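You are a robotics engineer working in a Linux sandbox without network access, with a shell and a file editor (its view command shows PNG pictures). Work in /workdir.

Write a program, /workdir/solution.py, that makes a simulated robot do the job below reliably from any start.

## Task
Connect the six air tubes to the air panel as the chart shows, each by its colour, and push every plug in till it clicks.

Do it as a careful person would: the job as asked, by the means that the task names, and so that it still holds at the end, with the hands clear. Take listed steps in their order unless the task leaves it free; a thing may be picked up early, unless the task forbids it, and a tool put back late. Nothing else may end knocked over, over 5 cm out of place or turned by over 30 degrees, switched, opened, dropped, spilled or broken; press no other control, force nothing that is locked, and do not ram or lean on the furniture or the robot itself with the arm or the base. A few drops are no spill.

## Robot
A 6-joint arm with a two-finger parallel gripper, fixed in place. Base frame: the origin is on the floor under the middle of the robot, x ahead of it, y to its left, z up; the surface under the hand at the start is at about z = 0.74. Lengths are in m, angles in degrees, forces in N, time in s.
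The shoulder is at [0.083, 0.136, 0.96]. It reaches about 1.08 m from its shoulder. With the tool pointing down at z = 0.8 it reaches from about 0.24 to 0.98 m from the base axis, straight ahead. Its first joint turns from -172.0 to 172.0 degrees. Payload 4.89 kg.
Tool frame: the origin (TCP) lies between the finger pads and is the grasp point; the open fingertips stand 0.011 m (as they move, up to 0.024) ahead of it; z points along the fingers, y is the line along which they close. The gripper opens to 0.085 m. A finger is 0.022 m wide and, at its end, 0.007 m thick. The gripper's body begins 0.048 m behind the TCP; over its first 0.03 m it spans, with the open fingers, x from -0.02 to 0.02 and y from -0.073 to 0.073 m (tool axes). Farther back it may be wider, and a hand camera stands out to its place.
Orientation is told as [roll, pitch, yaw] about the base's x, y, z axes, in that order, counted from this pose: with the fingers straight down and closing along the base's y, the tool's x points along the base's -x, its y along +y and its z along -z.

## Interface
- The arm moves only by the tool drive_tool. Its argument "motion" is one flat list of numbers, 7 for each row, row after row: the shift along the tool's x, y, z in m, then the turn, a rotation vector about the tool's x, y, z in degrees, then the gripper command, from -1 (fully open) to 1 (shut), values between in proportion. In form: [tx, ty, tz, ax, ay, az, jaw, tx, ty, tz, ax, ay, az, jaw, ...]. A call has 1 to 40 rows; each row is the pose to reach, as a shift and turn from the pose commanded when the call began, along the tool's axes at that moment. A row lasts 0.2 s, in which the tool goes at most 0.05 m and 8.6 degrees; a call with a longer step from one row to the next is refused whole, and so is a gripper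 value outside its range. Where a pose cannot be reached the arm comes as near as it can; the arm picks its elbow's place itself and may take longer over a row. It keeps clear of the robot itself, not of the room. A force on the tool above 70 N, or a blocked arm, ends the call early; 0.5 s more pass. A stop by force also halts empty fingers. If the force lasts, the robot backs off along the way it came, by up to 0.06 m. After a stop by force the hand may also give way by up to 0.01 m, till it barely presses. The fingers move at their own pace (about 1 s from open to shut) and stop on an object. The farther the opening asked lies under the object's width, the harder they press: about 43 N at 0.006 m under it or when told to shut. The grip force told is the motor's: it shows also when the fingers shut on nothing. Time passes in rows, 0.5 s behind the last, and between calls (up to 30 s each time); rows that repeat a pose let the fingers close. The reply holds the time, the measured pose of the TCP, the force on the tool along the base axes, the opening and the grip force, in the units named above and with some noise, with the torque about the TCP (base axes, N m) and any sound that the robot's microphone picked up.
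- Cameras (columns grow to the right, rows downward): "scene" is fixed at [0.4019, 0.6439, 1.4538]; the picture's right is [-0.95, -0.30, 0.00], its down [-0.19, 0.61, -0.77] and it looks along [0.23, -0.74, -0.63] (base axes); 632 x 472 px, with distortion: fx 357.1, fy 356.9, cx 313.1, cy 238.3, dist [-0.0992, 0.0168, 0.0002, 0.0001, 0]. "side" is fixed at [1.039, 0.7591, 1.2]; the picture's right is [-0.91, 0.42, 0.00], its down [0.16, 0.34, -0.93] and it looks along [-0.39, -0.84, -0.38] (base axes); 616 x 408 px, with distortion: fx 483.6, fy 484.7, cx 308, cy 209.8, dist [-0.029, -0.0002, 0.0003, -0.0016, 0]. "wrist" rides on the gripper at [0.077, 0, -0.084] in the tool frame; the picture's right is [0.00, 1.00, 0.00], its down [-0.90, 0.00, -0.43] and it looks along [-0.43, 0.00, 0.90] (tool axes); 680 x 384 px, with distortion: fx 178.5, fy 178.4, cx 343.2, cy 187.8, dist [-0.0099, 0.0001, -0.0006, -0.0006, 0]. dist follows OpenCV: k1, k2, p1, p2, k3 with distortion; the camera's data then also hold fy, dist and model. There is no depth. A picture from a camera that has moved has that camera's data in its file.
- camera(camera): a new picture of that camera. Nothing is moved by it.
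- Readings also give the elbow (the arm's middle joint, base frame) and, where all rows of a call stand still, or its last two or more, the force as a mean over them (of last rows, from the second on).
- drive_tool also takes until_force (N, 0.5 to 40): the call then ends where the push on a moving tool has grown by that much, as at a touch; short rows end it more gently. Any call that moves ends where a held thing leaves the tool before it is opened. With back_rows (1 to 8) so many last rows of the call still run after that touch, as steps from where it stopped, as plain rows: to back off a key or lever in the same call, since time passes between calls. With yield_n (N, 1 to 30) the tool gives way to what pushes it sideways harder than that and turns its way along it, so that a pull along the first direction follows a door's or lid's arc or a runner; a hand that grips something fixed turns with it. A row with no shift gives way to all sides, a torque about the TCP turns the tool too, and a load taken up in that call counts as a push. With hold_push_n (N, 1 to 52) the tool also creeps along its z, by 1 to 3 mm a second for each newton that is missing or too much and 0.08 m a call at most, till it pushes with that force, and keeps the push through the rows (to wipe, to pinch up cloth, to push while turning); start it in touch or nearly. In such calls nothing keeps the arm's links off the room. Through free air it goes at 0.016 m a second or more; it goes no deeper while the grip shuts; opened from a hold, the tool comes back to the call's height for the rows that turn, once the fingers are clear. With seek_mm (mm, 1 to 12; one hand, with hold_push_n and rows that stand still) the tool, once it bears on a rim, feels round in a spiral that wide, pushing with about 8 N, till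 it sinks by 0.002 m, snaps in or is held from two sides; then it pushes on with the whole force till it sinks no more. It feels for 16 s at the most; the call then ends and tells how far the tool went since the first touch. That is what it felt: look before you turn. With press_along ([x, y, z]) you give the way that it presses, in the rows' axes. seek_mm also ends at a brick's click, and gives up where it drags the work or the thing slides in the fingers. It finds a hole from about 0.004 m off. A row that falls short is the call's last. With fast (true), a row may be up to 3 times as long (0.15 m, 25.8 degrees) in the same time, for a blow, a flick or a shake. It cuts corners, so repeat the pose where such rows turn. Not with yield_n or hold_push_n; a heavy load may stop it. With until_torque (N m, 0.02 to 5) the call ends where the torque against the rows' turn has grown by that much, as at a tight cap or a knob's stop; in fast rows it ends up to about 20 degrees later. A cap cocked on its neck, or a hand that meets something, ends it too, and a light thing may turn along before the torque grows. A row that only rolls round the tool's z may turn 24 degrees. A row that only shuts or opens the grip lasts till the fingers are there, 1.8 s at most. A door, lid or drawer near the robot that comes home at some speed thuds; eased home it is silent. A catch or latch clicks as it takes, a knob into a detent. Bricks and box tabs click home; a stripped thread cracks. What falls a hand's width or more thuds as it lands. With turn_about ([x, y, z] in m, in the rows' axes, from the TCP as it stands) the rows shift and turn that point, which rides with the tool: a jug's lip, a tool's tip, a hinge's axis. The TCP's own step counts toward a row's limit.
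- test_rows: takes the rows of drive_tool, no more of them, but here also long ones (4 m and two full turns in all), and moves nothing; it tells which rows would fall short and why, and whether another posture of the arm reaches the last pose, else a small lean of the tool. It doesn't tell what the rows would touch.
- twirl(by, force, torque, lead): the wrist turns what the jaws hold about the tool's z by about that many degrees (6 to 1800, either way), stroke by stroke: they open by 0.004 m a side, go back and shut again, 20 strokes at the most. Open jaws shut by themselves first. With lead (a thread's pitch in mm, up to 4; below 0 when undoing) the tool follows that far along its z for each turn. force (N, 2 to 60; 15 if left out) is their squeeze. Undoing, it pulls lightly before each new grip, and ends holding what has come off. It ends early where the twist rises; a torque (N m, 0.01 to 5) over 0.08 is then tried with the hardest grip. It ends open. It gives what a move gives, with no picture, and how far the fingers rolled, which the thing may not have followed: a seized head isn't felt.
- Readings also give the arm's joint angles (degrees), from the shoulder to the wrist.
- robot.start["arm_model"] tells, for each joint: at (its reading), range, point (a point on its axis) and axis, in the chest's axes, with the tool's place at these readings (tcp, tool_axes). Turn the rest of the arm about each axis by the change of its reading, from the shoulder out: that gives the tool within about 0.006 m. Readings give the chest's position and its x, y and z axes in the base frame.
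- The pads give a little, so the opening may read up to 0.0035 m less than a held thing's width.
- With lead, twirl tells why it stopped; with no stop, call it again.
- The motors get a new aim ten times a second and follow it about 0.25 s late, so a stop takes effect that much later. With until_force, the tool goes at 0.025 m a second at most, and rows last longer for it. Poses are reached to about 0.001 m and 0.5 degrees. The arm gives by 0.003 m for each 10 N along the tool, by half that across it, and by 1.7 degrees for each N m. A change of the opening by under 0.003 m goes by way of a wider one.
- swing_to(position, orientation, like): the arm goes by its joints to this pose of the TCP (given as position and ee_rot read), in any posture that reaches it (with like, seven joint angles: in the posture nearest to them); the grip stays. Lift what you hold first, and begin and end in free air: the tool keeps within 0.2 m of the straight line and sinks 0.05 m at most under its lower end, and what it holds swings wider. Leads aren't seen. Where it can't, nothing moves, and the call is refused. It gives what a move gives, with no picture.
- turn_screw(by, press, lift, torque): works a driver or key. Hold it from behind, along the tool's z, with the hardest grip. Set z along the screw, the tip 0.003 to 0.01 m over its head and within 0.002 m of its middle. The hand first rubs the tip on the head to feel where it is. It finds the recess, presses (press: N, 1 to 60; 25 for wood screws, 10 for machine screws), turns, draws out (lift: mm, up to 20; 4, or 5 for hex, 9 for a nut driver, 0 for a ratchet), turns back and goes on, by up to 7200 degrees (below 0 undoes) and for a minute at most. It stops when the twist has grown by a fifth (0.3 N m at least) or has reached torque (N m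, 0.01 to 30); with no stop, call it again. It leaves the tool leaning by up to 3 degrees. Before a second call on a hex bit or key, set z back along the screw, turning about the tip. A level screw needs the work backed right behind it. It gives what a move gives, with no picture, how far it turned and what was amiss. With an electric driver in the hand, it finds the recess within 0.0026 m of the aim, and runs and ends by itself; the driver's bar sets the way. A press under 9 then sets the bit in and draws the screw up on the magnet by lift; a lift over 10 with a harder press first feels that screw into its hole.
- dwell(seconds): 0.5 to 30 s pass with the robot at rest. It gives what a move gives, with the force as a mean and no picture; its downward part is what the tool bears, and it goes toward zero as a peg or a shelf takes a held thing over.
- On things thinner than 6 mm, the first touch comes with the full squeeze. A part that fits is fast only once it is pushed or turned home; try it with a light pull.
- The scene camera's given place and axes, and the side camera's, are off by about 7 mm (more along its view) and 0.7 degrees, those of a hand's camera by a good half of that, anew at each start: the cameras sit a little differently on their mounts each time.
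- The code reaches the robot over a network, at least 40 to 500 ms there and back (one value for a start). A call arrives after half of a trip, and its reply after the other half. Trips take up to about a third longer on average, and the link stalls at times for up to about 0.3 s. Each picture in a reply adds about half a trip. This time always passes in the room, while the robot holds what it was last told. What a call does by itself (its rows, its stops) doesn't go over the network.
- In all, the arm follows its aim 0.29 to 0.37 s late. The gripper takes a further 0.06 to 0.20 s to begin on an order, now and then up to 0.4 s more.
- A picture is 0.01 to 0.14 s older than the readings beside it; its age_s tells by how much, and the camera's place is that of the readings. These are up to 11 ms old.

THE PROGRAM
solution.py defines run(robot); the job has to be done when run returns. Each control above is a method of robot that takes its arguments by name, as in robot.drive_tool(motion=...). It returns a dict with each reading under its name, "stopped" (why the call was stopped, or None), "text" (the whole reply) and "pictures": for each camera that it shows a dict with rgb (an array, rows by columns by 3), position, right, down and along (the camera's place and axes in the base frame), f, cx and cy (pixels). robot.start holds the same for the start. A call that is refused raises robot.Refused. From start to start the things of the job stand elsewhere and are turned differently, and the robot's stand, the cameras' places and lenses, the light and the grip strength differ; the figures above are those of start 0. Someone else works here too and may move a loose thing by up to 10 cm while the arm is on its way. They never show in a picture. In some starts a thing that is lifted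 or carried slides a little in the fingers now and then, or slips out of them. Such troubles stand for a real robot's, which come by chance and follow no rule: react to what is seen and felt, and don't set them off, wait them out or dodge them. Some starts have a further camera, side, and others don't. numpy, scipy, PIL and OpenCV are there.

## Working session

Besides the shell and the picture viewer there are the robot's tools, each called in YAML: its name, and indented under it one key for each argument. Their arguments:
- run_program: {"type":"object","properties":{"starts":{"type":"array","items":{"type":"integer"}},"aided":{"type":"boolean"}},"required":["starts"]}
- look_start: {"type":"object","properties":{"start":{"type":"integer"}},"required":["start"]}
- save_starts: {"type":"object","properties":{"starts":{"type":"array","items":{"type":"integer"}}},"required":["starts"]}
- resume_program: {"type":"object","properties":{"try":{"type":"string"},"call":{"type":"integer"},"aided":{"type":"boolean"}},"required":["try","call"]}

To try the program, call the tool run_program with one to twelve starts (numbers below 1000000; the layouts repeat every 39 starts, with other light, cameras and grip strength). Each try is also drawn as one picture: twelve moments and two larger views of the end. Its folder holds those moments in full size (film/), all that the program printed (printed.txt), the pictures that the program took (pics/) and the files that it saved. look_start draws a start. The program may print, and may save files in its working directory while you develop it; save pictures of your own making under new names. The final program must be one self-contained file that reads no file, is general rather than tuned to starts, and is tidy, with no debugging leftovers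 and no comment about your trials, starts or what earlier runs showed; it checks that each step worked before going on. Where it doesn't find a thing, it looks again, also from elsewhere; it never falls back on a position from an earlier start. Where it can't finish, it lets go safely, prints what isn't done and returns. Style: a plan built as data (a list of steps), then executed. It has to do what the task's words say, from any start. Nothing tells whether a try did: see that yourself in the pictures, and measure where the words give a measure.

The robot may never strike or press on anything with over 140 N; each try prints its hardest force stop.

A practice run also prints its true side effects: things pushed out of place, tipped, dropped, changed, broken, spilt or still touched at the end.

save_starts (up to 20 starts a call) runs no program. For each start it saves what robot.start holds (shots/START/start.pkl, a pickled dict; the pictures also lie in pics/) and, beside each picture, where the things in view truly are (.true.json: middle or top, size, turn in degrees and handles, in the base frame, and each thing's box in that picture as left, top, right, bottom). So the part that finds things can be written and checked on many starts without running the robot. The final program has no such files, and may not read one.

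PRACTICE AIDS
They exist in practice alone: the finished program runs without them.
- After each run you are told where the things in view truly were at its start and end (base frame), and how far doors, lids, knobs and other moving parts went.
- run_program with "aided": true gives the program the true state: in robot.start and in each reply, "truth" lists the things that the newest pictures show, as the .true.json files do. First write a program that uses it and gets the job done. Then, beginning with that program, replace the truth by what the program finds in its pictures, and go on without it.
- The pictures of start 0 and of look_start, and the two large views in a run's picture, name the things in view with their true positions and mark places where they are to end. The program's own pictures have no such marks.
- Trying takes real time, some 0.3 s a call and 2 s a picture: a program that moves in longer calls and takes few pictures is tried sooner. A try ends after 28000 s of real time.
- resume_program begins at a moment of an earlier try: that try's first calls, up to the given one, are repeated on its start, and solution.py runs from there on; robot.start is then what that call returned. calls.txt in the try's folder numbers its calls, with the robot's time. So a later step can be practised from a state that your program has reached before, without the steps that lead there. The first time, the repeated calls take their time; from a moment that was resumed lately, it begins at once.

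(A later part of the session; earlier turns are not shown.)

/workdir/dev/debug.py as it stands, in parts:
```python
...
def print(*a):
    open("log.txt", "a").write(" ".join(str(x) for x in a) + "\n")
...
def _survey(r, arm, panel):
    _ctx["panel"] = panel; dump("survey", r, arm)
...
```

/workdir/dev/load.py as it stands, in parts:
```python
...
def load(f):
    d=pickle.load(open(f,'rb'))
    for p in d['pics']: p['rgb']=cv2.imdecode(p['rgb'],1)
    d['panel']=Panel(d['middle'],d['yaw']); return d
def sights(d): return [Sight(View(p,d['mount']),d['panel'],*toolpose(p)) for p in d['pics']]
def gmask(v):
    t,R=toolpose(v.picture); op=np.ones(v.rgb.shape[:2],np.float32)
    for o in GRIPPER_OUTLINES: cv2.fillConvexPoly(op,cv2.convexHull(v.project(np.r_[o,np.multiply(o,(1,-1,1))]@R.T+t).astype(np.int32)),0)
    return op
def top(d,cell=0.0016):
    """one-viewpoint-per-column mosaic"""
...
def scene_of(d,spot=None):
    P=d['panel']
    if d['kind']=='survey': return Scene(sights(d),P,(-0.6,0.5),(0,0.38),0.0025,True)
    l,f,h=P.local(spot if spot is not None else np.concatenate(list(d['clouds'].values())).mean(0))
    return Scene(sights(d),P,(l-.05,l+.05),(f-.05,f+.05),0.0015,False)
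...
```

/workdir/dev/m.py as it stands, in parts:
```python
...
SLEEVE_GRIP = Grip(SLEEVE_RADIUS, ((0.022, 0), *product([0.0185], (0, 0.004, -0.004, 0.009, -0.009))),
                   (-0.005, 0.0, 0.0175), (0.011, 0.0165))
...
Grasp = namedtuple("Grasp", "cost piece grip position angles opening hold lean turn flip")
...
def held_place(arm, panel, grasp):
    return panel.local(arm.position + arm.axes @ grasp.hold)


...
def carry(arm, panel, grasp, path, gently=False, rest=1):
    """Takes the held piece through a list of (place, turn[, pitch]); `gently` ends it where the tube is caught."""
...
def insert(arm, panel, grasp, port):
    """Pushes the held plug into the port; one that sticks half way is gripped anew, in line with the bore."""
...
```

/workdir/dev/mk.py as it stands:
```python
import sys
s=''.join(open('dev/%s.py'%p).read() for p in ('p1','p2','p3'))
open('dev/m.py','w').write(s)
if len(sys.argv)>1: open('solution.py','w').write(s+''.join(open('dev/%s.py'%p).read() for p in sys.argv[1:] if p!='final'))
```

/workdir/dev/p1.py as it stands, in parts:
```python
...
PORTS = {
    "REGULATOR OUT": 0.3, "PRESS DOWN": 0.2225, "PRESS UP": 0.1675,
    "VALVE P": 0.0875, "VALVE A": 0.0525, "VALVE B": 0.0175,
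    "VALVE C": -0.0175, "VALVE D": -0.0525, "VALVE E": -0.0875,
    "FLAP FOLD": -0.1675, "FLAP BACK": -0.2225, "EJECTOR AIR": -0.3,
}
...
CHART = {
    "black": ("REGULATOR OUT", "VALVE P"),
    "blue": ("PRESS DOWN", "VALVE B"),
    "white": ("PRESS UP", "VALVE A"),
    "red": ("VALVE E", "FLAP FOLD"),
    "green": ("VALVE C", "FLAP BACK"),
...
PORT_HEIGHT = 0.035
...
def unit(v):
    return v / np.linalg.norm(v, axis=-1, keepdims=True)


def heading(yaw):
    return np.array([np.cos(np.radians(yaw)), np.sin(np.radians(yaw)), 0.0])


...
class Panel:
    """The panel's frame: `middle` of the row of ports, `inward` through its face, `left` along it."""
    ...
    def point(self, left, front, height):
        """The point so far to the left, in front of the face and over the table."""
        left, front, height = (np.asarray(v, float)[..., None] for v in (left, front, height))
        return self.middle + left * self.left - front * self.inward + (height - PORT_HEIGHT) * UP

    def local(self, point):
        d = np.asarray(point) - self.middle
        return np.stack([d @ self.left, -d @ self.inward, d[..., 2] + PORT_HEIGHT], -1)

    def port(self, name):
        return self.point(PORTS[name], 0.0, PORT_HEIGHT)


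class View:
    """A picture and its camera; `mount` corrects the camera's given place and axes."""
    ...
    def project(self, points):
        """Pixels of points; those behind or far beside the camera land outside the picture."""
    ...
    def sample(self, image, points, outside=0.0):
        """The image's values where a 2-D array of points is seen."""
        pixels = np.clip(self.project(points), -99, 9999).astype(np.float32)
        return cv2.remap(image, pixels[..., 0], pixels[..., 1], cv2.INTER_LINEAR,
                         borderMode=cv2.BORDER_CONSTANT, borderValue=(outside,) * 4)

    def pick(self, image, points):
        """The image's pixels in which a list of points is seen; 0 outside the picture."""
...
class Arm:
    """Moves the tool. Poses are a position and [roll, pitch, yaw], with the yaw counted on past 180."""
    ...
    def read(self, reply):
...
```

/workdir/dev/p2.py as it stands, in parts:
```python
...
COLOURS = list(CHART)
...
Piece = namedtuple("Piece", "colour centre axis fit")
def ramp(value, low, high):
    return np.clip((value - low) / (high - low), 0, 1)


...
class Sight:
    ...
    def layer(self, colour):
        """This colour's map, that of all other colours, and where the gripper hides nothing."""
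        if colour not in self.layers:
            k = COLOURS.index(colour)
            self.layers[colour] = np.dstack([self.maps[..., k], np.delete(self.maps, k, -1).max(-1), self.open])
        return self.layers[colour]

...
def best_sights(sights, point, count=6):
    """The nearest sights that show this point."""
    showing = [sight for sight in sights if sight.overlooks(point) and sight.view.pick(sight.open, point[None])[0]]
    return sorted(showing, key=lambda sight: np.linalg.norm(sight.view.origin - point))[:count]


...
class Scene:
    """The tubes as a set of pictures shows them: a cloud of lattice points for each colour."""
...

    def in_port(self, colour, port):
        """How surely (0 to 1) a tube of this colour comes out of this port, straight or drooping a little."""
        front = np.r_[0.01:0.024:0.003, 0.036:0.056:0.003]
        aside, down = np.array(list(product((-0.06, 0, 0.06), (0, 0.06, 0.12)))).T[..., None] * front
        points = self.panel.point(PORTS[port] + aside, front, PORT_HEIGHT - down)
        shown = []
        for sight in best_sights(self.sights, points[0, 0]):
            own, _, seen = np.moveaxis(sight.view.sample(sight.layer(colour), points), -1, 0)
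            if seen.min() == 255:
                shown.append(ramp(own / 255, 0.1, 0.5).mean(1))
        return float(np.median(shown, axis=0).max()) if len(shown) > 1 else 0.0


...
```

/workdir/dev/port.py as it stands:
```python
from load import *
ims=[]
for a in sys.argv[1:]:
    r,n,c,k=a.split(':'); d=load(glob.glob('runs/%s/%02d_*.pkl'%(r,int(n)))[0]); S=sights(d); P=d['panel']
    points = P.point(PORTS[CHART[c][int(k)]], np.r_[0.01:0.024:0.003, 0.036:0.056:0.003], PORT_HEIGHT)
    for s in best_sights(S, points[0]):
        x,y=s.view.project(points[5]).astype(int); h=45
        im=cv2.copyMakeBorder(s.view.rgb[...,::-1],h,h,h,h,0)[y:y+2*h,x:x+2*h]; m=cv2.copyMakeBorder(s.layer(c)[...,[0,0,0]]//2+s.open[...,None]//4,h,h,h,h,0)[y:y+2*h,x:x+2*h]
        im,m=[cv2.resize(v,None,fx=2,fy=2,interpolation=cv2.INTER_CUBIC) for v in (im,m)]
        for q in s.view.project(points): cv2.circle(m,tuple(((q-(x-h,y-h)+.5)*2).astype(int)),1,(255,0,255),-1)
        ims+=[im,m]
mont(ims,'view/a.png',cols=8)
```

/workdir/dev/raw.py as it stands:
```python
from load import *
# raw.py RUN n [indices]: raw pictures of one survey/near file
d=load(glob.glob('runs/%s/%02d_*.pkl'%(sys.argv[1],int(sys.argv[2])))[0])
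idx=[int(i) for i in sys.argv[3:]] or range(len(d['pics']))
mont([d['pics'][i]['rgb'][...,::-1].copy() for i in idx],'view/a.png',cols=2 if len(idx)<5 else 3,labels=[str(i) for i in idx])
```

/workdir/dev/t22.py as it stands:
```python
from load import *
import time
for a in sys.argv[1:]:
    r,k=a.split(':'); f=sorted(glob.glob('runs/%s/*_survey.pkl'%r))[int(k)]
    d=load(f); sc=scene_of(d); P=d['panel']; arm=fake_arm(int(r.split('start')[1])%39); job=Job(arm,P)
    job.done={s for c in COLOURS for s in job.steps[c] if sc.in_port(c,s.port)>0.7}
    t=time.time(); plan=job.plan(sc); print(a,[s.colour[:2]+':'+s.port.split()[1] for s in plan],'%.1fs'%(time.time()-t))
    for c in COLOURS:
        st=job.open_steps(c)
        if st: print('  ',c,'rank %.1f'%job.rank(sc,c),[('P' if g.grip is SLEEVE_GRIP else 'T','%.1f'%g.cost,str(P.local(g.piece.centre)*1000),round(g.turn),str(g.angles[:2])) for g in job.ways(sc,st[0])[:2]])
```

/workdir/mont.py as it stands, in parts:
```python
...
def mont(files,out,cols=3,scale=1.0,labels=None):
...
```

View /workdir/view/a.png

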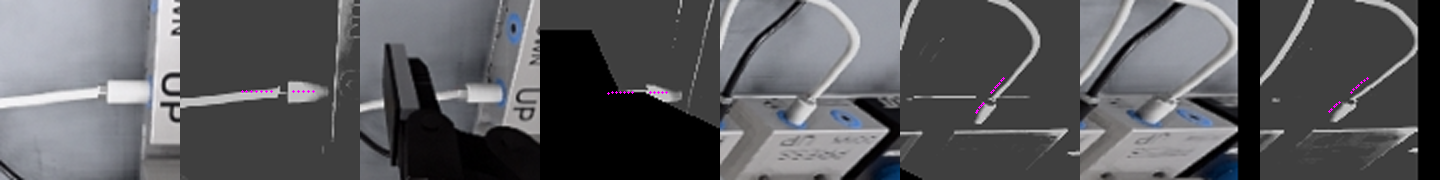

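```bash
cd /workdir
python3 dev/raw.py 017_start44 35; cp view/a.png view/b.png; python3 dev/t22.py 017_start44:0 017_start44:1 017_start44:-1 017_start66:0 017_start66:2 017_start52:0; python3 dev/near.py 017_start44:35:white 017_start44:4:black 017_start66:6:red
```

```text
017_start44:0 ['bl:OUT', 'bl:P', 'bl:DOWN', 'bl:B', 'wh:A', 'wh:UP', 'gr:BACK', 'gr:C', 'ye:AIR', 'ye:D', 're:FOLD', 're:E'] 1.8s
   black rank -7.9 [('P', '0.0', '[277.8 206.5   6. ]', 87, '[0. 0.]'), ('P', '0.0', '[-158.5  237.5    6.2]', -95, '[0. 0.]')]
   blue rank -6.0 [('P', '1.7', '[-304.6  130.8    6.9]', -111, '[0. 0.]')]
   white rank -4.2 [('P', '1.1', '[-113.7   73.3   14.5]', -144, '[ 0.  25.2]'), ('P', '8.2', '[-94.4  42.3  27. ]', 31, '[  0.  -16.5]')]
   red rank 14.9 [('P', '0.0', '[204.3  62.1   6.2]', 95, '[0. 0.]')]
   green rank -1.0 [('P', '0.0', '[-35.8 178.6   6.4]', -109, '[0. 0.]'), ('P', '0.0', '[383.5  95.    6.1]', 83, '[0. 0.]')]
   yellow rank -0.4 [('P', '0.0', '[-365.3  146.5    6.3]', -91, '[0. 0.]'), ('P', '2.1', '[105.9 156.5   7. ]', 96, '[-10.   0.]')]
017_start44:1 ['bl:P', 'bl:DOWN', 'bl:B', 'wh:A', 'wh:UP', 're:FOLD', 're:E', 'gr:BACK', 'gr:C', 'ye:AIR', 'ye:D'] 0.0s
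   black rank -100.0 [('P', '1.3', '[292.8  13.4  55.8]', 9, '[0.  0.7]'), ('P', '8.3', '[-47.  127.8   7.6]', -76, '[-10.2 -11.8]')]
   blue rank -6.0 [('P', '1.6', '[-304.4  130.6    7.2]', -111, '[0. 0.]'), ('P', '9.5', '[-84.4  18.9  46.3]', 58, '[10. -8.]')]
   white rank -4.7 [('P', '0.1', '[-116.9   71.    13.4]', -139, '[ 0. 26.]')]
   red rank 14.9 [('P', '0.0', '[204.2  62.1   6.3]', 95, '[0. 0.]')]
   green rank -1.0 [('P', '0.0', '[383.4  95.2   6.4]', 83, '[0. 0.]'), ('P', '1.1', '[-35.6 178.4   6.5]', -109, '[0. 0.]')]
   yellow rank -0.4 [('P', '0.0', '[-364.9  145.4    6.4]', -90, '[0. 0.]'), ('P', '16.3', '[106.7 154.3   6.4]', 95, '[-10.   0.]')]
017_start44:-1 ['wh:A', 'wh:UP'] 0.1s
   white rank 13.1 [('P', '19.8', '[-93.7  77.3  18.1]', -153, '[-10.   18.2]')]
017_start66:0 ['bl:OUT', 'bl:P', 're:FOLD', 're:E', 'bl:DOWN', 'bl:B', 'ye:D', 'ye:AIR', 'wh:A', 'wh:UP', 'gr:C', 'gr:BACK'] 1.9s
   black rank -4.8 [('P', '0.0', '[340.5 158.1   5.6]', 81, '[0. 0.]'), ('P', '0.0', '[-92.7 218.6   6.1]', -98, '[0. 0.]')]
   blue rank -0.8 [('P', '0.0', '[-256.3   85.2    6.1]', -86, '[0. 0.]'), ('P', '14.0', '[173.2 113.7   6.1]', 94, '[-10.   0.]')]
   white rank 0.1 [('P', '0.1', '[-222.5   49.9    8. ]', -91, '[ 0.  -5.7]'), ('P', '10.3', '[118.   48.3  10.5]', 92, '[-18.   -9.7]')]
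   red rank -3.7 [('P', '1.9', '[16.7 25.3  7.1]', -89, '[10.  -4.6]')]
   green rank 0.5 [('P', '1.4', '[-37.1  59.9   6.4]', -79, '[0. 0.]'), ('P', '3.6', '[389.9 110.2   6.6]', 92, '[  0.  -25.8]')]
   yellow rank -0.7 [('P', '0.0', '[-421.1  183.4    6.6]', -92, '[0. 0.]'), ('P', '0.0', '[ 51.  169.5   6.2]', 88, '[0. 0.]')]
017_start66:2 ['re:FOLD', 're:E', 'bl:DOWN', 'bl:B', 'ye:D', 'ye:AIR', 'wh:A', 'wh:UP', 'gr:C', 'gr:BACK'] 1.7s
   blue rank -0.8 [('P', '0.0', '[-256.1   84.9    6. ]', -85, '[0. 0.]'), ('P', '14.0', '[173.2 113.4   6.3]', 93, '[-10.   0.]')]
   white rank 0.2 [('P', '0.1', '[-222.1   51.     8.6]', -93, '[ 0.  -7.2]'), ('P', '5.0', '[118.2  46.5   7.9]', 88, '[-10.   -4.8]')]
   red rank -3.7 [('P', '1.9', '[16.8 25.4  7. ]', -89, '[10.  -4.3]')]
   green rank 0.9 [('P', '2.1', '[-37.   60.    6.4]', -79, '[0. 0.]'), ('P', '3.4', '[389.8 110.4   6.3]', 92, '[  0. -22.]')]
   yellow rank -0.7 [('P', '0.0', '[-420.7  183.6    6.6]', -92, '[0. 0.]'), ('P', '0.0', '[ 51.8 171.6   6.2]', 90, '[0. 0.]')]
017_start52:0 ['gr:C', 'gr:BACK', 'bl:OUT', 'bl:P', 'wh:A', 'wh:UP', 'bl:DOWN', 'bl:B', 'ye:D', 'ye:AIR', 're:FOLD', 're:E'] 2.0s
   black rank -4.3 [('P', '0.0', '[334.6 173.3   5.6]', 86, '[0. 0.]'), ('P', '0.0', '[-101.5  214.5    6.9]', -94, '[0. 0.]')]
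   blue rank -1.2 [('P', '0.0', '[-235.8   85.6    6.1]', -69, '[0. 0.]'), ('P', '1.6', '[173.6 112.3   6.9]', 64, '[10.   4.3]')]
   white rank -1.5 [('P', '4.4', '[-282.5   26.1    6.6]', -89, '[10.  -3.9]')]
   red rank 0.8 [('P', '0.0', '[244.   77.6   6.6]', 90, '[0. 0.]'), ('P', '0.0', '[-61.1  77.4   6.3]', -89, '[0. 0.]')]
   green rank -10.5 [('P', '0.0', '[266.3 119.2   6.1]', 87, '[0. 0.]'), ('P', '0.6', '[-68.  318.6 -16.9]', -152, '[-10.   23.1]')]
   yellow rank -0.9 [('P', '0.0', '[-359.7  154.4    6.1]', -78, '[0. 0.]'), ('P', '1.3', '[108.6 198.2   7.1]', 93, '[0. 0.]')]
017_start44:35:white survey [-93.6  78.4  18.4] 18.2 0.66 near [-94.   79.1  18.1] 14.3 0.58 start fit 0.55
017_start44:4:black survey [292.8  13.4  55.8] 22.7 0.88 near [287.4  18.6  56.3] 13.6 0.52 start fit 0.19
017_start66:6:red survey [16.8 25.4  7. ] -4.3 0.98 near [17.  24.9  7.3] -1.0 1.06 start fit 1.01
```

View /workdir/view/b.png

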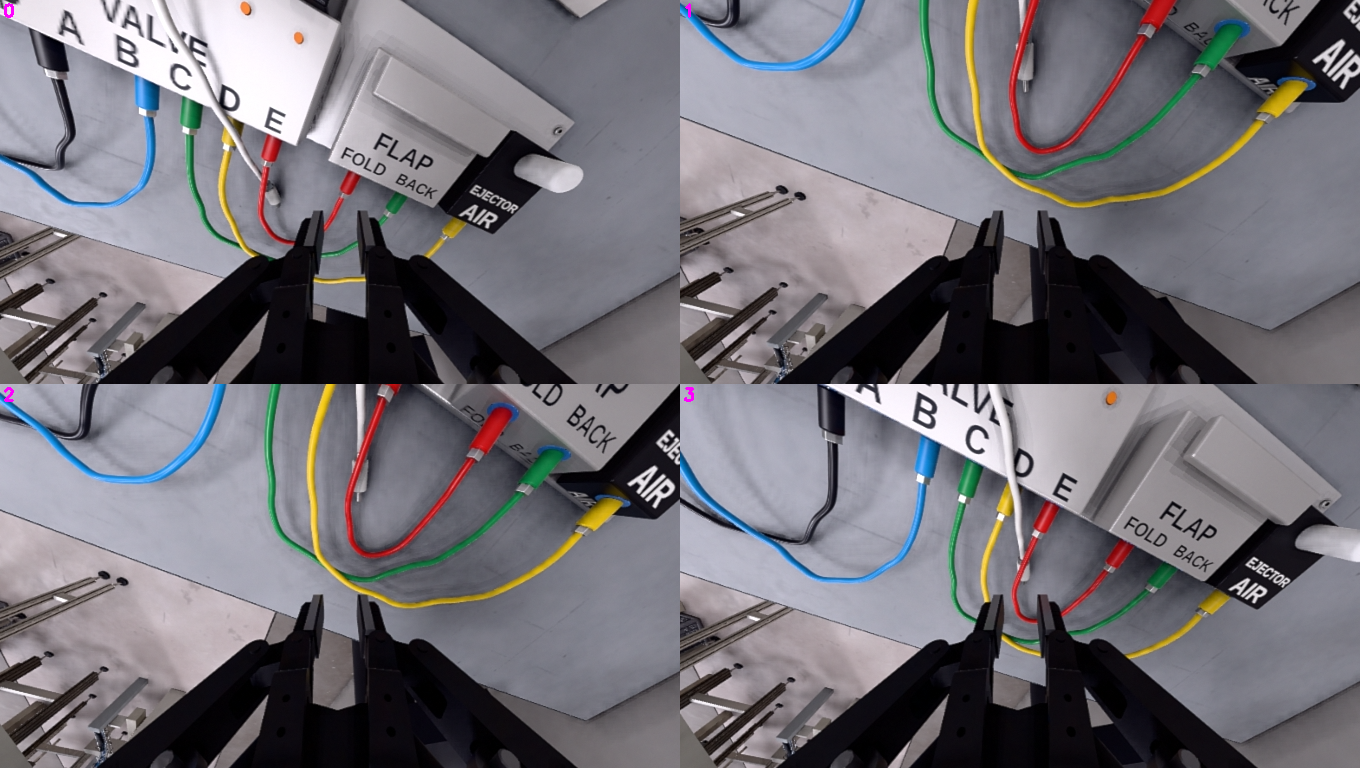

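View /workdir/view/a.png

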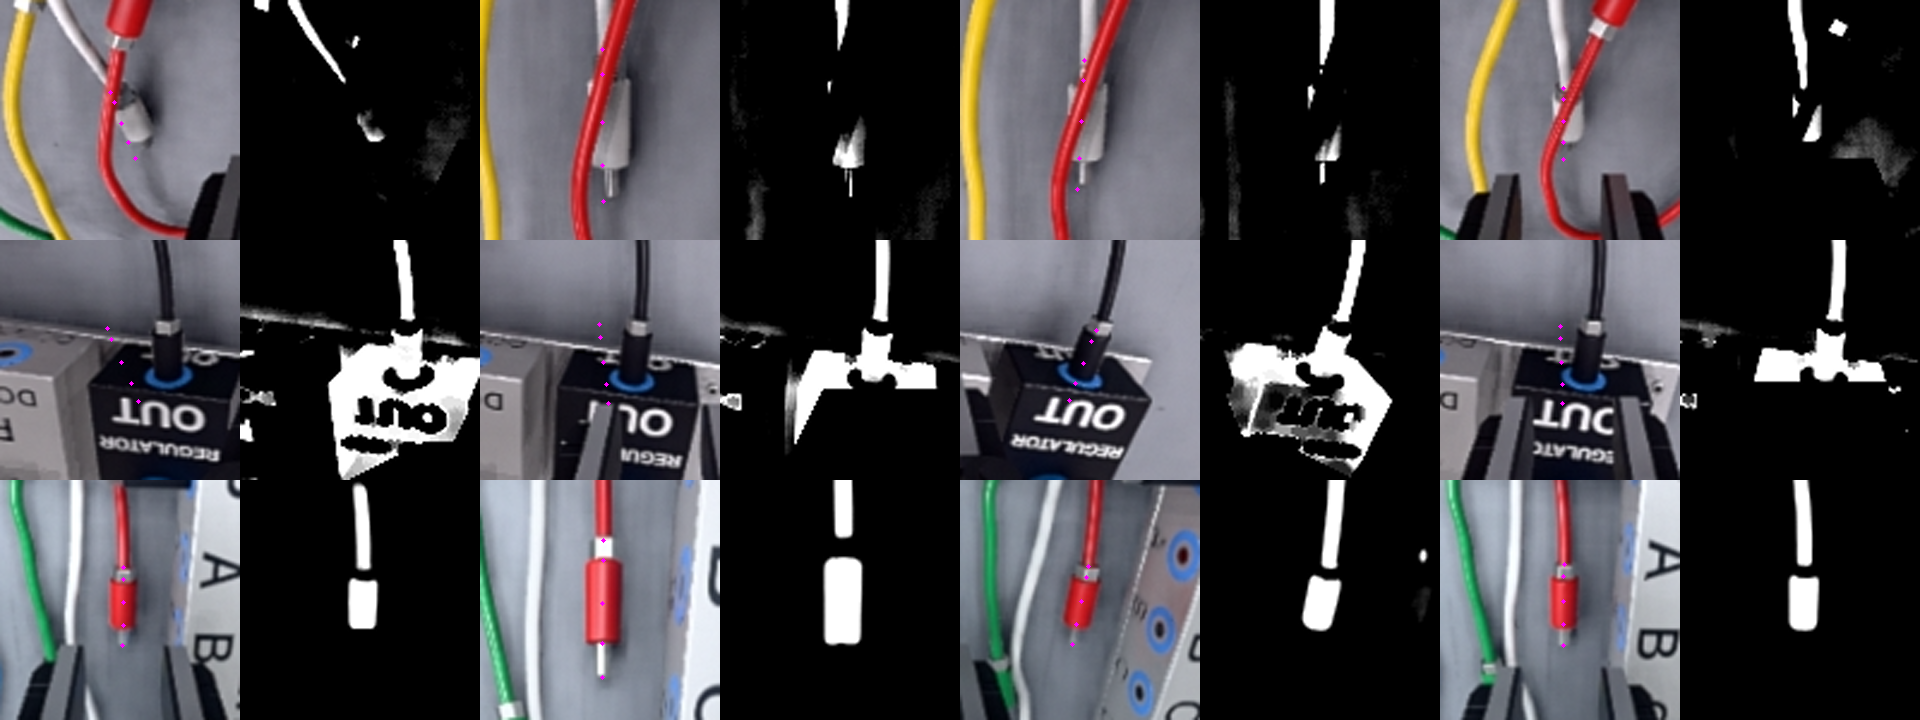

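```bash
cd /workdir; cat > dev/t27.py <<'E'
from load import *
def level(cloud):
    flat=cKDTree(cloud[:,:2]); near=cKDTree(cloud).query_ball_point(cloud,0.009)
    return flat, np.array([cloud[i,2].mean() for i in near])
ims=[]
for r in sys.argv[1:]:
    d=load(sorted(glob.glob('runs/%s/*_survey.pkl'%r))[0]); sc=scene_of(d); P=d['panel']
    L={c:level(cl) for c,cl in sc.clouds.items() if len(cl)}
    out=[]
    for a in L:
        for b in L:
            if a!=b:
                gap,k=L[b][0].query(sc.clouds[a][:,:2]); over=gap<0.002
                diff=(L[a][1]-L[b][1][k])[over]
                if (diff>0.002).sum()>0: out.append('%s>%s %d/%d/%d'%(a[:3],b[:3],(diff>0.002).sum(),(diff>0.0035).sum(),len(diff)))
    print(r,out,{c[:3]:tuple((np.percentile(P.local(cl)[:,1],(4,96))*1000).astype(int).tolist()) for c,cl in sc.clouds.items() if len(cl)})
    ims.append(top(d))
mont(ims,'view/a.png',cols=3,labels=sys.argv[1:])
E
python3 dev/t27.py 013_start0 013_start1 013_start10 017_start42 017_start56 017_start77 017_start52 017_start44 017_start66 017_start41 017_start64
```

```text
013_start0 ['blu>red 30/29/59', 'blu>gre 5/5/5', 'red>blu 35/35/68'] {'bla': (223, 241), 'blu': (30, 141), 'whi': (13, 103), 'red': (13, 93), 'gre': (103, 123), 'yel': (151, 178)}
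013_start1 ['bla>gre 30/20/30', 'bla>yel 14/10/22', 'whi>bla 48/48/48', 'whi>gre 79/79/79', 'red>whi 64/64/70', 'gre>blu 54/54/54', 'yel>bla 3/2/17'] {'bla': (113, 248), 'blu': (133, 156), 'whi': (57, 85), 'red': (25, 73), 'gre': (85, 128), 'yel': (153, 208)}
013_start10 ['blu>whi 65/64/180', 'whi>blu 116/114/145', 'red>gre 4/4/4', 'gre>bla 22/16/23', 'gre>yel 53/47/54'] {'bla': (173, 256), 'blu': (38, 106), 'whi': (48, 93), 'red': (78, 108), 'gre': (103, 160), 'yel': (161, 265)}
017_start42 ['bla>gre 38/25/79', 'gre>bla 42/35/70', 'yel>bla 3/3/4'] {'bla': (75, 231), 'blu': (20, 41), 'whi': (50, 81), 'red': (91, 106), 'gre': (135, 156), 'yel': (168, 206)}
017_start56 ['blu>yel 24/24/24', 'whi>blu 91/91/91', 'gre>yel 6/2/7'] {'bla': (228, 275), 'blu': (28, 105), 'whi': (23, 53), 'red': (68, 101), 'gre': (113, 231), 'yel': (100, 197)}
017_start77 ['blu>whi 60/60/60', 'blu>gre 13/13/37', 'whi>gre 28/28/28', 'red>blu 18/18/18', 'red>whi 7/7/7', 'red>gre 27/27/27', 'gre>blu 16/15/24'] {'bla': (221, 240), 'blu': (8, 148), 'whi': (30, 81), 'red': (16, 141), 'gre': (28, 98), 'yel': (175, 196)}
017_start52 ['blu>gre 1/1/1', 'gre>bla 20/20/20', 'gre>yel 40/40/40', 'yel>bla 12/8/12'] {'bla': (168, 216), 'blu': (83, 156), 'whi': (21, 33), 'red': (70, 83), 'gre': (115, 325), 'yel': (151, 200)}
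017_start44 ['blu>red 50/50/50', 'blu>yel 16/16/16', 'whi>red 9/9/9', 'gre>yel 1/0/21', 'yel>gre 18/14/27'] {'bla': (203, 240), 'blu': (18, 138), 'whi': (8, 81), 'red': (18, 66), 'gre': (91, 181), 'yel': (133, 158)}
017_start66 ['whi>gre 43/43/43', 'red>whi 75/71/75', 'gre>blu 70/70/70'] {'bla': (153, 219), 'blu': (83, 118), 'whi': (43, 65), 'red': (18, 45), 'gre': (58, 113), 'yel': (165, 188)}
017_start41 ['bla>whi 32/28/32', 'blu>red 19/19/112', 'whi>gre 60/60/60', 'red>blu 145/145/165', 'gre>bla 24/22/26', 'gre>red 10/9/10'] {'bla': (13, 230), 'blu': (33, 121), 'whi': (10, 70), 'red': (36, 113), 'gre': (20, 125), 'yel': (186, 208)}
017_start64 ['blu>gre 1/1/1', 'whi>bla 18/18/18', 'whi>red 15/15/15', 'whi>yel 5/5/5', 'red>gre 6/6/6', 'yel>blu 10/10/10'] {'bla': (158, 223), 'blu': (23, 148), 'whi': (91, 333), 'red': (120, 331), 'gre': (93, 161), 'yel': (26, 160)}
```

View /workdir/view/a.png

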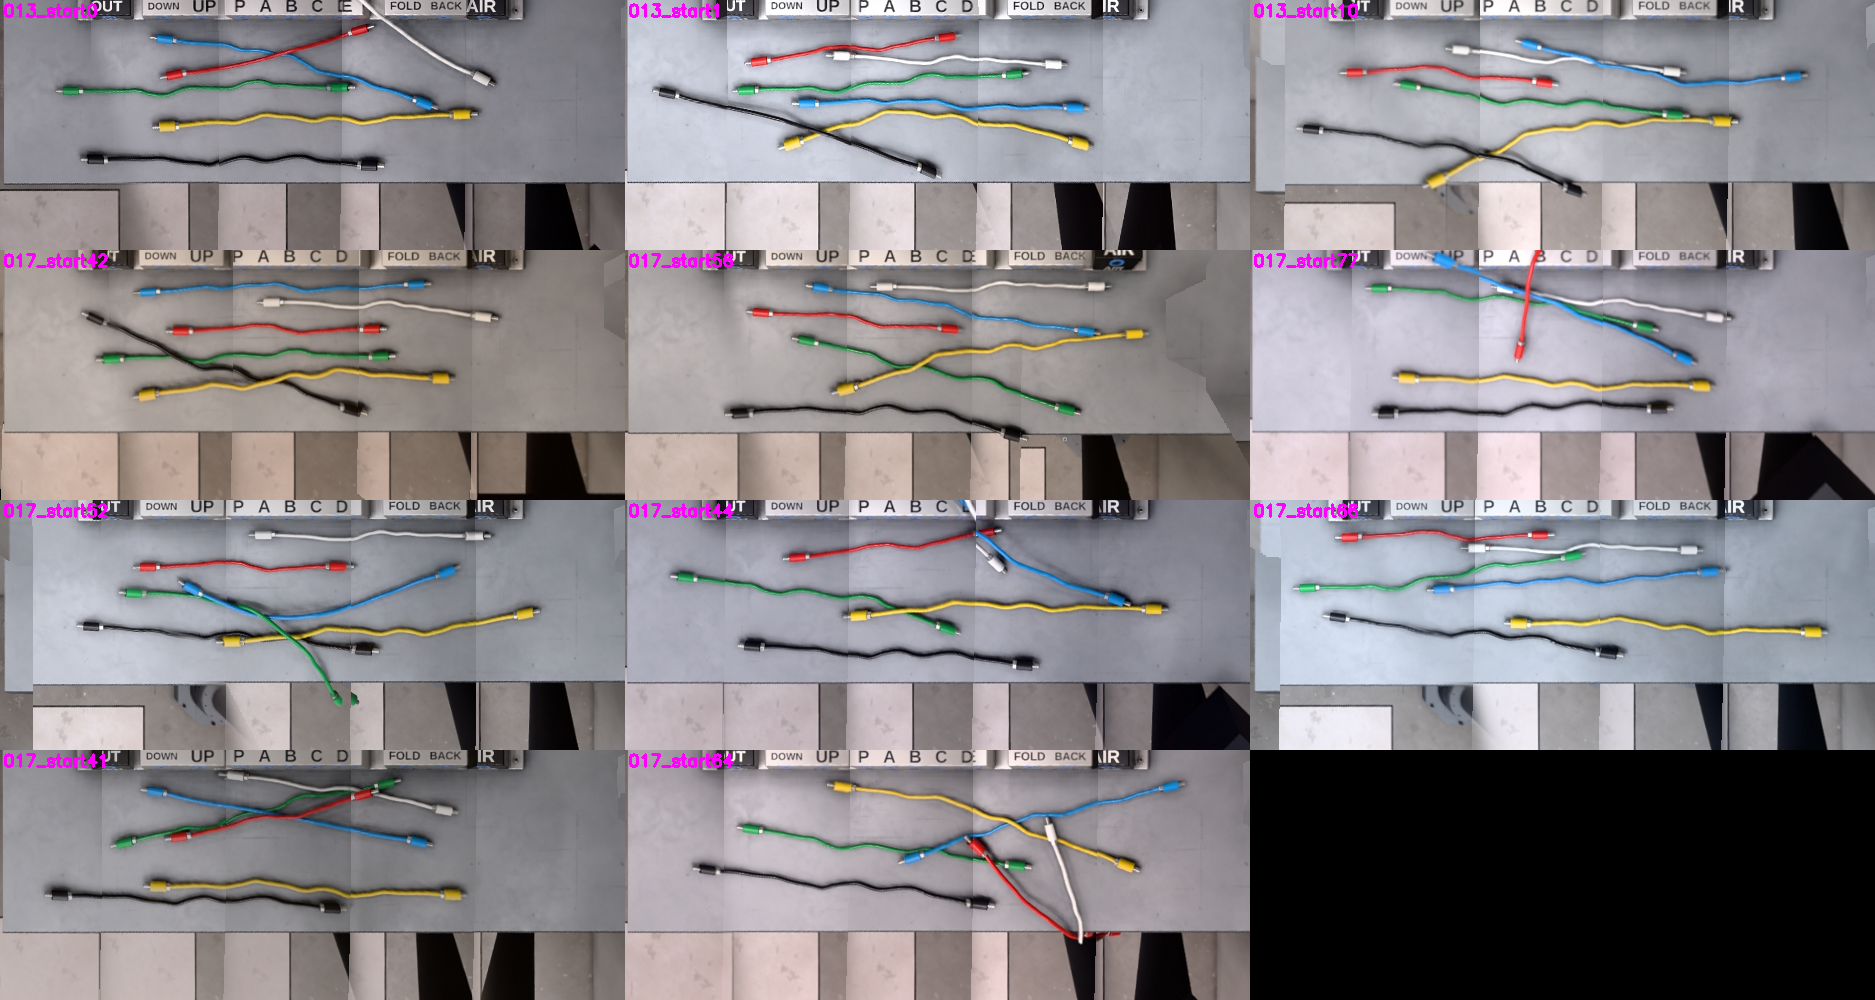

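```bash
cd /workdir; python3 - <<'E'
def sub(path, old, new):
    s=open(path).read()
    assert s.count(old)==1, (path, old, s.count(old))
    open(path,'w').write(s.replace(old,new))
p='dev/p2.py'
sub(p,'''    def in_port(self, colour, port):
        """How surely (0 to 1) a tube of this colour comes out of this port, straight or drooping a little."""
        front = np.r_[0.01:0.024:0.003, 0.036:0.056:0.003]
        aside, down = np.array(list(product((-0.06, 0, 0.06), (0, 0.06, 0.12)))).T[..., None] * front
        points = self.panel.point(PORTS[port] + aside, front, PORT_HEIGHT - down)
        shown = []
        for sight in best_sights(self.sights, points[0, 0]):
            own, _, seen = np.moveaxis(sight.view.sample(sight.layer(colour), points), -1, 0)
            if seen.min() == 255:
                shown.append(ramp(own / 255, 0.1, 0.5).mean(1))
        return float(np.median(shown, axis=0).max()) if len(shown) > 1 else 0.0
''','''    def crossings(self):
        """The pairs (upper, lower) of tubes of which the lower is seen on both sides of the upper."""
        front, left = np.mgrid[0.012:0.3:0.002, -0.55:0.45:0.002]
        points, cells = self.panel.point(left, front, 0.006), np.zeros((len(COLOURS),) * 2)
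        steps = {tuple(np.rint(length * heading(yaw)[:2]).astype(int)) for length in (4, 7, 11) for yaw in range(0, 180, 8)}
        for sight in self.sights:
            rays = unit(sight.view.origin - points).reshape(-1, 3)
            shown = (sight.view.pick(sight.maps, points.reshape(-1, 3)) > 150) & (rays[:, 2:] > 0.75)
            plan = np.packbits(shown, axis=1).reshape(front.shape)
            between = np.zeros_like(plan)
            for step in steps:
                between |= np.roll(plan, step, (0, 1)) & np.roll(plan, np.negative(step), (0, 1))
            cells += shown.T.astype(float) @ np.unpackbits((between & ~plan).reshape(-1, 1), axis=1, count=len(COLOURS))
        self.cells = cells
        return {(COLOURS[upper], COLOURS[lower]) for upper, lower in np.argwhere(cells > 2 * cells.T + 8)}

    def in_port(self, colour, port):
        """How surely (0 to 1) a tube of this colour comes about straight out of this port."""
        front = np.r_[0.01:0.024:0.003, 0.036:0.056:0.003]
        aside, up = np.array(list(product((-0.06, 0, 0.06), (-0.003, 0, 0.004)))).T[..., None]
        points = self.panel.point(PORTS[port] + aside * front, front, PORT_HEIGHT + up)
        shown = []
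        for sight in best_sights(self.sights, points[4, 0]):
            own, _, seen = np.moveaxis(sight.view.sample(sight.layer(colour), points), -1, 0)
            if seen.min() == 255:
                shown.append(ramp(own / 255, 0.1, 0.5).mean(1).max())
        return float(np.mean(shown)) if shown else 0.5
''')
E
python3 dev/mk.py; cat > dev/t27.py <<'E'
from load import *
import time
for r in sys.argv[1:]:
    fs=sorted(glob.glob('runs/%s/*_survey.pkl'%r))
    d=load(fs[0]); sc=Scene.__new__(Scene); sc.sights=sights(d); sc.panel=d['panel']; t=time.time(); X=sc.crossings(); t=time.time()-t
    print(r,['%s>%s%s %d'%(COLOURS[a][:3],COLOURS[b][:3],'*'*((COLOURS[a],COLOURS[b]) in X),sc.cells[a,b]) for a,b in np.argwhere(sc.cells>1)],'%.1fs'%t)
    e=max(sc.in_port(c,p) for c in COLOURS for p in CHART[c])
    d=load(fs[-1] if r!='017_start52' else 'runs/017_start52/31_survey.pkl'); sc.sights=sights(d)
    print('      empty max %.2f'%e,'end low',['%s %.2f'%(p,v) for c in COLOURS for p in CHART[c] if (v:=sc.in_port(c,p))<0.85])
E
python3 dev/t27.py 013_start0 013_start1 013_start10 017_start42 017_start56 017_start77 017_start52 017_start44 017_start66 017_start41 017_start64
```

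```text
013_start0 ['bla>blu 17', 'bla>whi 4', 'bla>red 3', 'bla>gre 15', 'bla>yel 37', 'blu>bla* 80', 'whi>bla* 28', 'whi>blu* 17', 'whi>red 10', 'whi>gre* 11', 'whi>yel 8', 'red>blu* 15', 'red>whi 2', 'gre>bla 20', 'yel>bla 56'] 0.1s
      empty max 0.20 end low []
013_start1 ['bla>blu 13', 'bla>whi 14', 'bla>red* 13', 'bla>gre 13', 'bla>yel 72', 'blu>bla 30', 'whi>bla 30', 'whi>blu* 11', 'whi>red 7', 'whi>gre* 26', 'whi>yel* 12', 'gre>bla 29', 'yel>bla 85'] 0.1s
      empty max 0.25 end low []
013_start10 ['bla>blu 8', 'bla>red 3', 'bla>gre 37', 'bla>yel 27', 'blu>whi 2', 'whi>bla* 38', 'whi>blu* 20', 'whi>red* 14', 'whi>gre* 9', 'whi>yel 4', 'red>bla 3', 'gre>bla 65', 'gre>yel* 11', 'yel>bla 29'] 0.1s
      empty max 0.24 end low []
017_start42 ['bla>red 4', 'bla>gre 75', 'bla>yel 51', 'whi>bla 6', 'whi>blu* 13', 'whi>red 8', 'whi>gre* 17', 'whi>yel* 14', 'red>bla 8', 'gre>bla* 163', 'yel>bla* 150'] 0.1s
      empty max 0.22 end low ['PRESS UP 0.82']
017_start56 ['bla>gre 58', 'bla>yel 41', 'blu>bla 5', 'blu>yel 3', 'whi>bla* 27', 'whi>blu* 10', 'whi>red* 10', 'whi>gre* 25', 'whi>yel* 14', 'gre>bla 91', 'gre>yel 12', 'yel>bla 34', 'yel>gre* 60'] 0.1s
      empty max 0.17 end low []
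017_start77 ['bla>blu 12', 'bla>gre 7', 'bla>yel 14', 'blu>bla 23', 'blu>gre 9', 'whi>bla* 17', 'whi>gre* 13', 'whi>yel 8', 'red>bla 7', 'red>blu* 10', 'red>gre 6', 'gre>bla* 60', 'yel>bla 33'] 0.1s
      empty max 0.21 end low []
017_start52 ['bla>blu 9', 'bla>red 5', 'bla>gre 42', 'bla>yel 56', 'blu>bla* 27', 'blu>gre 31', 'whi>bla* 17', 'whi>blu 8', 'whi>red* 11', 'whi>gre* 9', 'whi>yel 7', 'red>bla 6', 'gre>bla* 108', 'gre>blu* 71', 'gre>yel* 66', 'yel>bla* 302', 'yel>gre 24'] 0.1s
      empty max 0.19 end low ['PRESS DOWN 0.02', 'VALVE B 0.02']
017_start44 ['bla>blu 5', 'bla>whi 2', 'bla>gre 41', 'bla>yel 88', 'blu>bla* 105', 'blu>whi 14', 'whi>bla* 23', 'whi>blu 11', 'whi>red* 23', 'whi>gre* 13', 'whi>yel* 21', 'gre>bla 79', 'yel>bla 166', 'yel>whi 3', 'yel>gre* 83'] 0.1s
      empty max 0.23 end low ['PRESS UP 0.02', 'VALVE A 0.06']
017_start66 ['bla>blu 2', 'bla>whi 2', 'bla>gre 2', 'bla>yel 17', 'blu>bla 9', 'whi>bla* 13', 'whi>blu* 9', 'whi>red* 13', 'whi>gre 9', 'whi>yel* 12', 'gre>bla 3', 'gre>whi 6', 'yel>bla* 50'] 0.1s
      empty max 0.19 end low ['VALVE E 0.00', 'FLAP FOLD 0.00']
017_start41 ['bla>blu 7', 'bla>whi 12', 'bla>red 7', 'bla>gre 18', 'bla>yel 27', 'blu>bla 11', 'blu>gre* 19', 'whi>bla 21', 'whi>blu* 18', 'whi>red 9', 'whi>gre* 29', 'whi>yel 8', 'red>bla 9', 'red>blu 9', 'red>whi 11', 'red>gre 3', 'gre>bla* 81', 'gre>whi 5', 'yel>bla 59', 'yel>gre 2'] 0.1s
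      empty max 0.27 end low []
017_start64 ['bla>blu 13', 'bla>whi 2', 'bla>red 4', 'bla>gre 20', 'bla>yel 37', 'blu>bla 7', 'blu>gre* 17', 'blu>yel 6', 'whi>bla* 29', 'whi>blu* 14', 'whi>red* 24', 'whi>gre* 17', 'whi>yel* 46', 'red>bla* 46', 'red>blu* 15', 'red>whi 2', 'red>gre* 81', 'gre>bla* 50', 'gre>blu 2', 'gre>red 8', 'yel>bla 45', 'yel>blu 19', 'yel>red 4', 'yel>gre 2'] 0.1s
      empty max 0.17 end low []
```

```bash
cd /workdir; cat > dev/crop.py <<'E'
from load import *
# crop.py RUN:n:left:front[:half] ... : the three most vertical views of a spot
ims=[]
for a in sys.argv[1:]:
    r,n,l,f,*h=a.split(':'); d=load(glob.glob('runs/%s/%02d_*.pkl'%(r,int(n)))[0]); P=d['panel']; h=int(h[0]) if h else 70
    p=P.point(float(l)/1000,float(f)/1000,0.006); V=[View(q,d['mount']) for q in d['pics']]
    V=[v for v in V if v.pick(gmask(v),p[None])[0]>0]
    for v in sorted(V,key=lambda v:np.linalg.norm(v.origin-p))[:3]:
        x,y=v.project(p).astype(int); im=cv2.copyMakeBorder(v.rgb[...,::-1],h,h,h,h,0)[y:y+2*h,x:x+2*h]
        ims.append(cv2.resize(im,(420,420),interpolation=cv2.INTER_CUBIC))
mont(ims,'view/a.png',cols=3)
E
python3 dev/crop.py 017_start52:1:90:140 017_start41:1:0:80
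```

```text
(no output)
```

View /workdir/view/a.png

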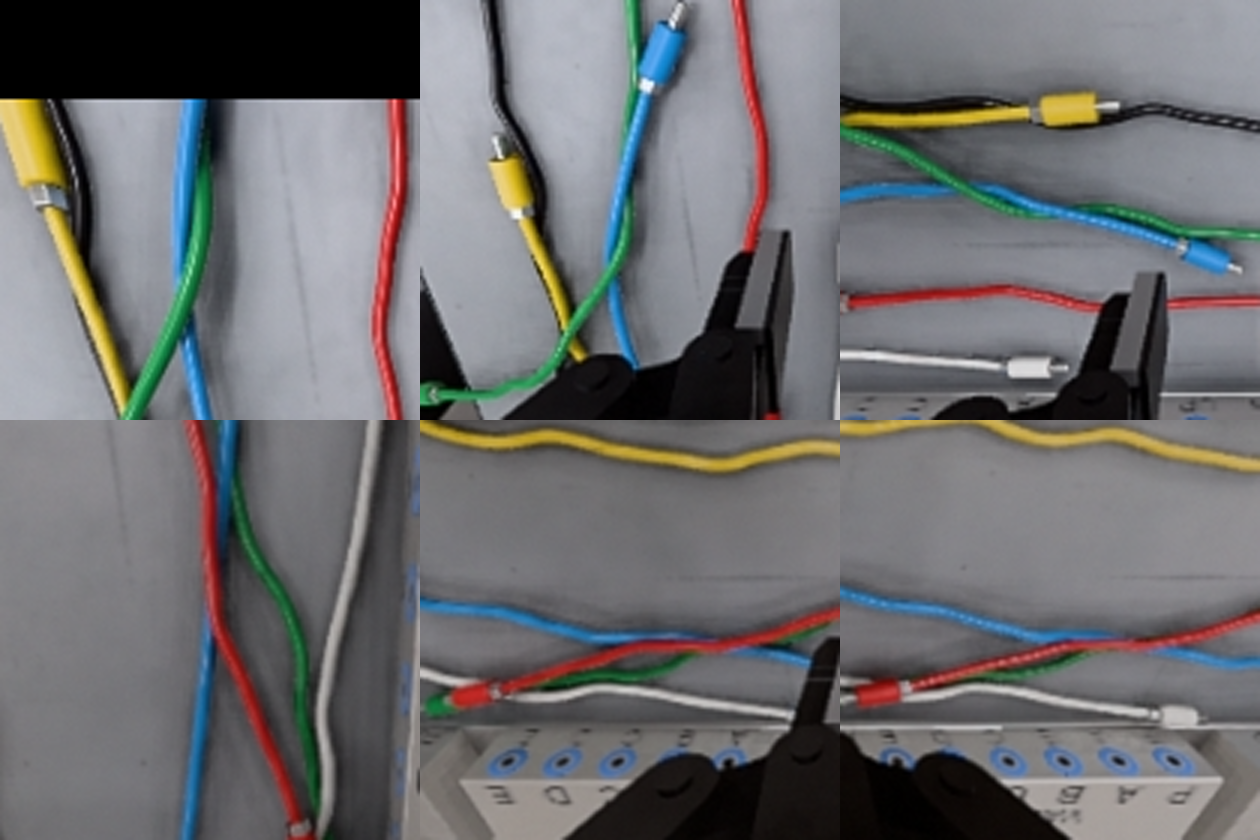

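```bash
cd /workdir; sed -n 44,54p runs/017_start52/calls.txt | cut -c1-150; cat > dev/expB.py <<'E'


def run(robot):
    import pickle
    d = pickle.load(open("/workdir/runs/017_start52/01_survey.pkl", "rb"))
    robot.start.setdefault("arm_model", pickle.load(open("/workdir/shots/13/start.pkl", "rb"))["arm_model"])
    panel, arm = Panel(d["middle"], d["yaw"]), Arm(robot)
    arm.opening = 0.0
    grasp = Grasp(0, Piece("green", None, None, 1), SLEEVE_GRIP, None, None, 0.02, np.array(SLEEVE_GRIP.hold), 0, 86, 0)
    left, front, height = held_place(arm, panel, grasp)
    a, b = np.array([left, front, height + 0.08]), np.array([left - 0.1, 0.5 * front + 0.06, 0.475])
    c = np.array([-0.385, 0.088, 0.475])
    for k, p in enumerate([a] + [a + (b - a) * s for s in (0.25, 0.5, 0.75, 1)] + [b + (c - b) * s for s in (0.15, 0.3, 0.6)]):
        carry(arm, panel, grasp, [(p, 86)])
        r = robot.camera(camera="scene")
        cv2.imwrite("s%d.png" % k, r["pictures"]["scene"]["rgb"][..., ::-1])
        print(k, np.round(p, 2), arm.sounds[-1], r.get("heard"))
E
python3 dev/mk.py expB
```

```text
44 68.5 s drive_tool
45 68.6 s camera
46 70.5 s drive_tool
47 73.3 s drive_tool
48 76.5 s drive_tool
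49 77.9 s drive_tool
50 98.1 s drive_tool
51 106.9 s drive_tool
52 108.0 s drive_tool
53 116.8 s drive_tool
54 117.8 s drive_tool
```

resume_program:
  try: "017_start52"
  call: 49

```text
start 52: the program ran to its end; ended at 99 s after 16 calls; force stops 0; side effects: air blue a on the floor; air blue b on the floor; air green a is still touched; picture: runs/018_start52/film.png
truly, at the start (base frame, m): black air tube middle [0.788, 0.0, 0.743]; black plug middle [0.958, 0.142, 0.747], turned -46.0 degrees; black plug middle [0.617, -0.141, 0.747], turned 131.0 degrees; blue air tube middle [0.724, -0.145, 0.749]; blue plug middle [0.888, -0.016, 0.748], turned -77.0 degrees; blue plug middle [0.613, -0.328, 0.747], turned 157.0 degrees; white air tube middle [0.745, -0.278, 0.744]; white plug middle [0.868, -0.157, 0.747], turned 139.0 degrees; white plug middle [0.622, -0.4, 0.747], turned -57.0 degrees; red air tube middle [0.852, -0.1, 0.744]; red plug middle [0.961, 0.01, 0.747], turned 138.0 degrees; red plug middle [0.742, -0.209, 0.747], turned -46.0 degrees; green air tube middle [0.764, -0.043, 0.75]; green plug middle [0.948, 0.055, 0.747], turned -50.0 degrees; green plug middle [0.566, -0.042, 0.723], turned 85.0 degrees; yellow air tube middle [0.622, -0.179, 0.745]
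truly, at the end (base frame, m): black air tube middle [0.787, 0.001, 0.744]; black plug middle [0.958, 0.142, 0.747], turned 84.0 degrees; black plug middle [0.617, -0.141, 0.747], turned 131.0 degrees; blue air tube middle [0.591, -0.061, 0.004]; blue plug middle [0.589, -0.279, 0.007], turned 0.0 degrees; blue plug middle [0.592, 0.156, 0.007], turned 180.0 degrees; white air tube middle [0.745, -0.278, 0.744]; white plug middle [0.868, -0.157, 0.747], turned 139.0 degrees; white plug middle [0.622, -0.4, 0.747], turned -57.0 degrees; red air tube middle [0.853, -0.101, 0.744]; red plug middle [0.961, 0.01, 0.747], turned 138.0 degrees; red plug middle [0.742, -0.209, 0.747], turned -46.0 degrees; green air tube middle [0.565, -0.343, 1.064]; green plug middle [0.655, -0.263, 1.215], turned -50.0 degrees; green plug middle [0.532, -0.368, 0.854], turned 159.0 degrees; yellow air tube middle [0.626, -0.177, 0.746]
0 [0.27 0.12 0.09]  None
1 [0.24 0.12 0.18]  None
2 [0.22 0.12 0.28]  None
3 [0.19 0.12 0.38]  None
4 [0.17 0.12 0.48]  None
5 [0.08 0.12 0.48] thud, thud, thud None
6 [0.   0.11 0.48]  None
7 [-0.16  0.1   0.48]  None
```

```bash
cd /workdir; cat > dev/film.py <<'E'
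import sys,glob,cv2; sys.path.insert(0,'/workdir'); from mont import mont
fs=sorted(glob.glob('runs/%s/s*.png'%sys.argv[1]),key=lambda f:int(f.split('/')[-1][1:-4]))
x0,y0,x1,y1=[int(v) for v in sys.argv[2:6]] if len(sys.argv)>2 else (0,0,632,472)
k=470/(x1-x0)
mont([cv2.resize(cv2.imread(f)[y0:y1,x0:x1],None,fx=k,fy=k,interpolation=cv2.INTER_CUBIC) for f in fs],'view/a.png',cols=4,labels=[f.split('/')[-1][:-4] for f in fs])
E
python3 dev/film.py 018_start52 60 40 460 400
```

```text
(no output)
```

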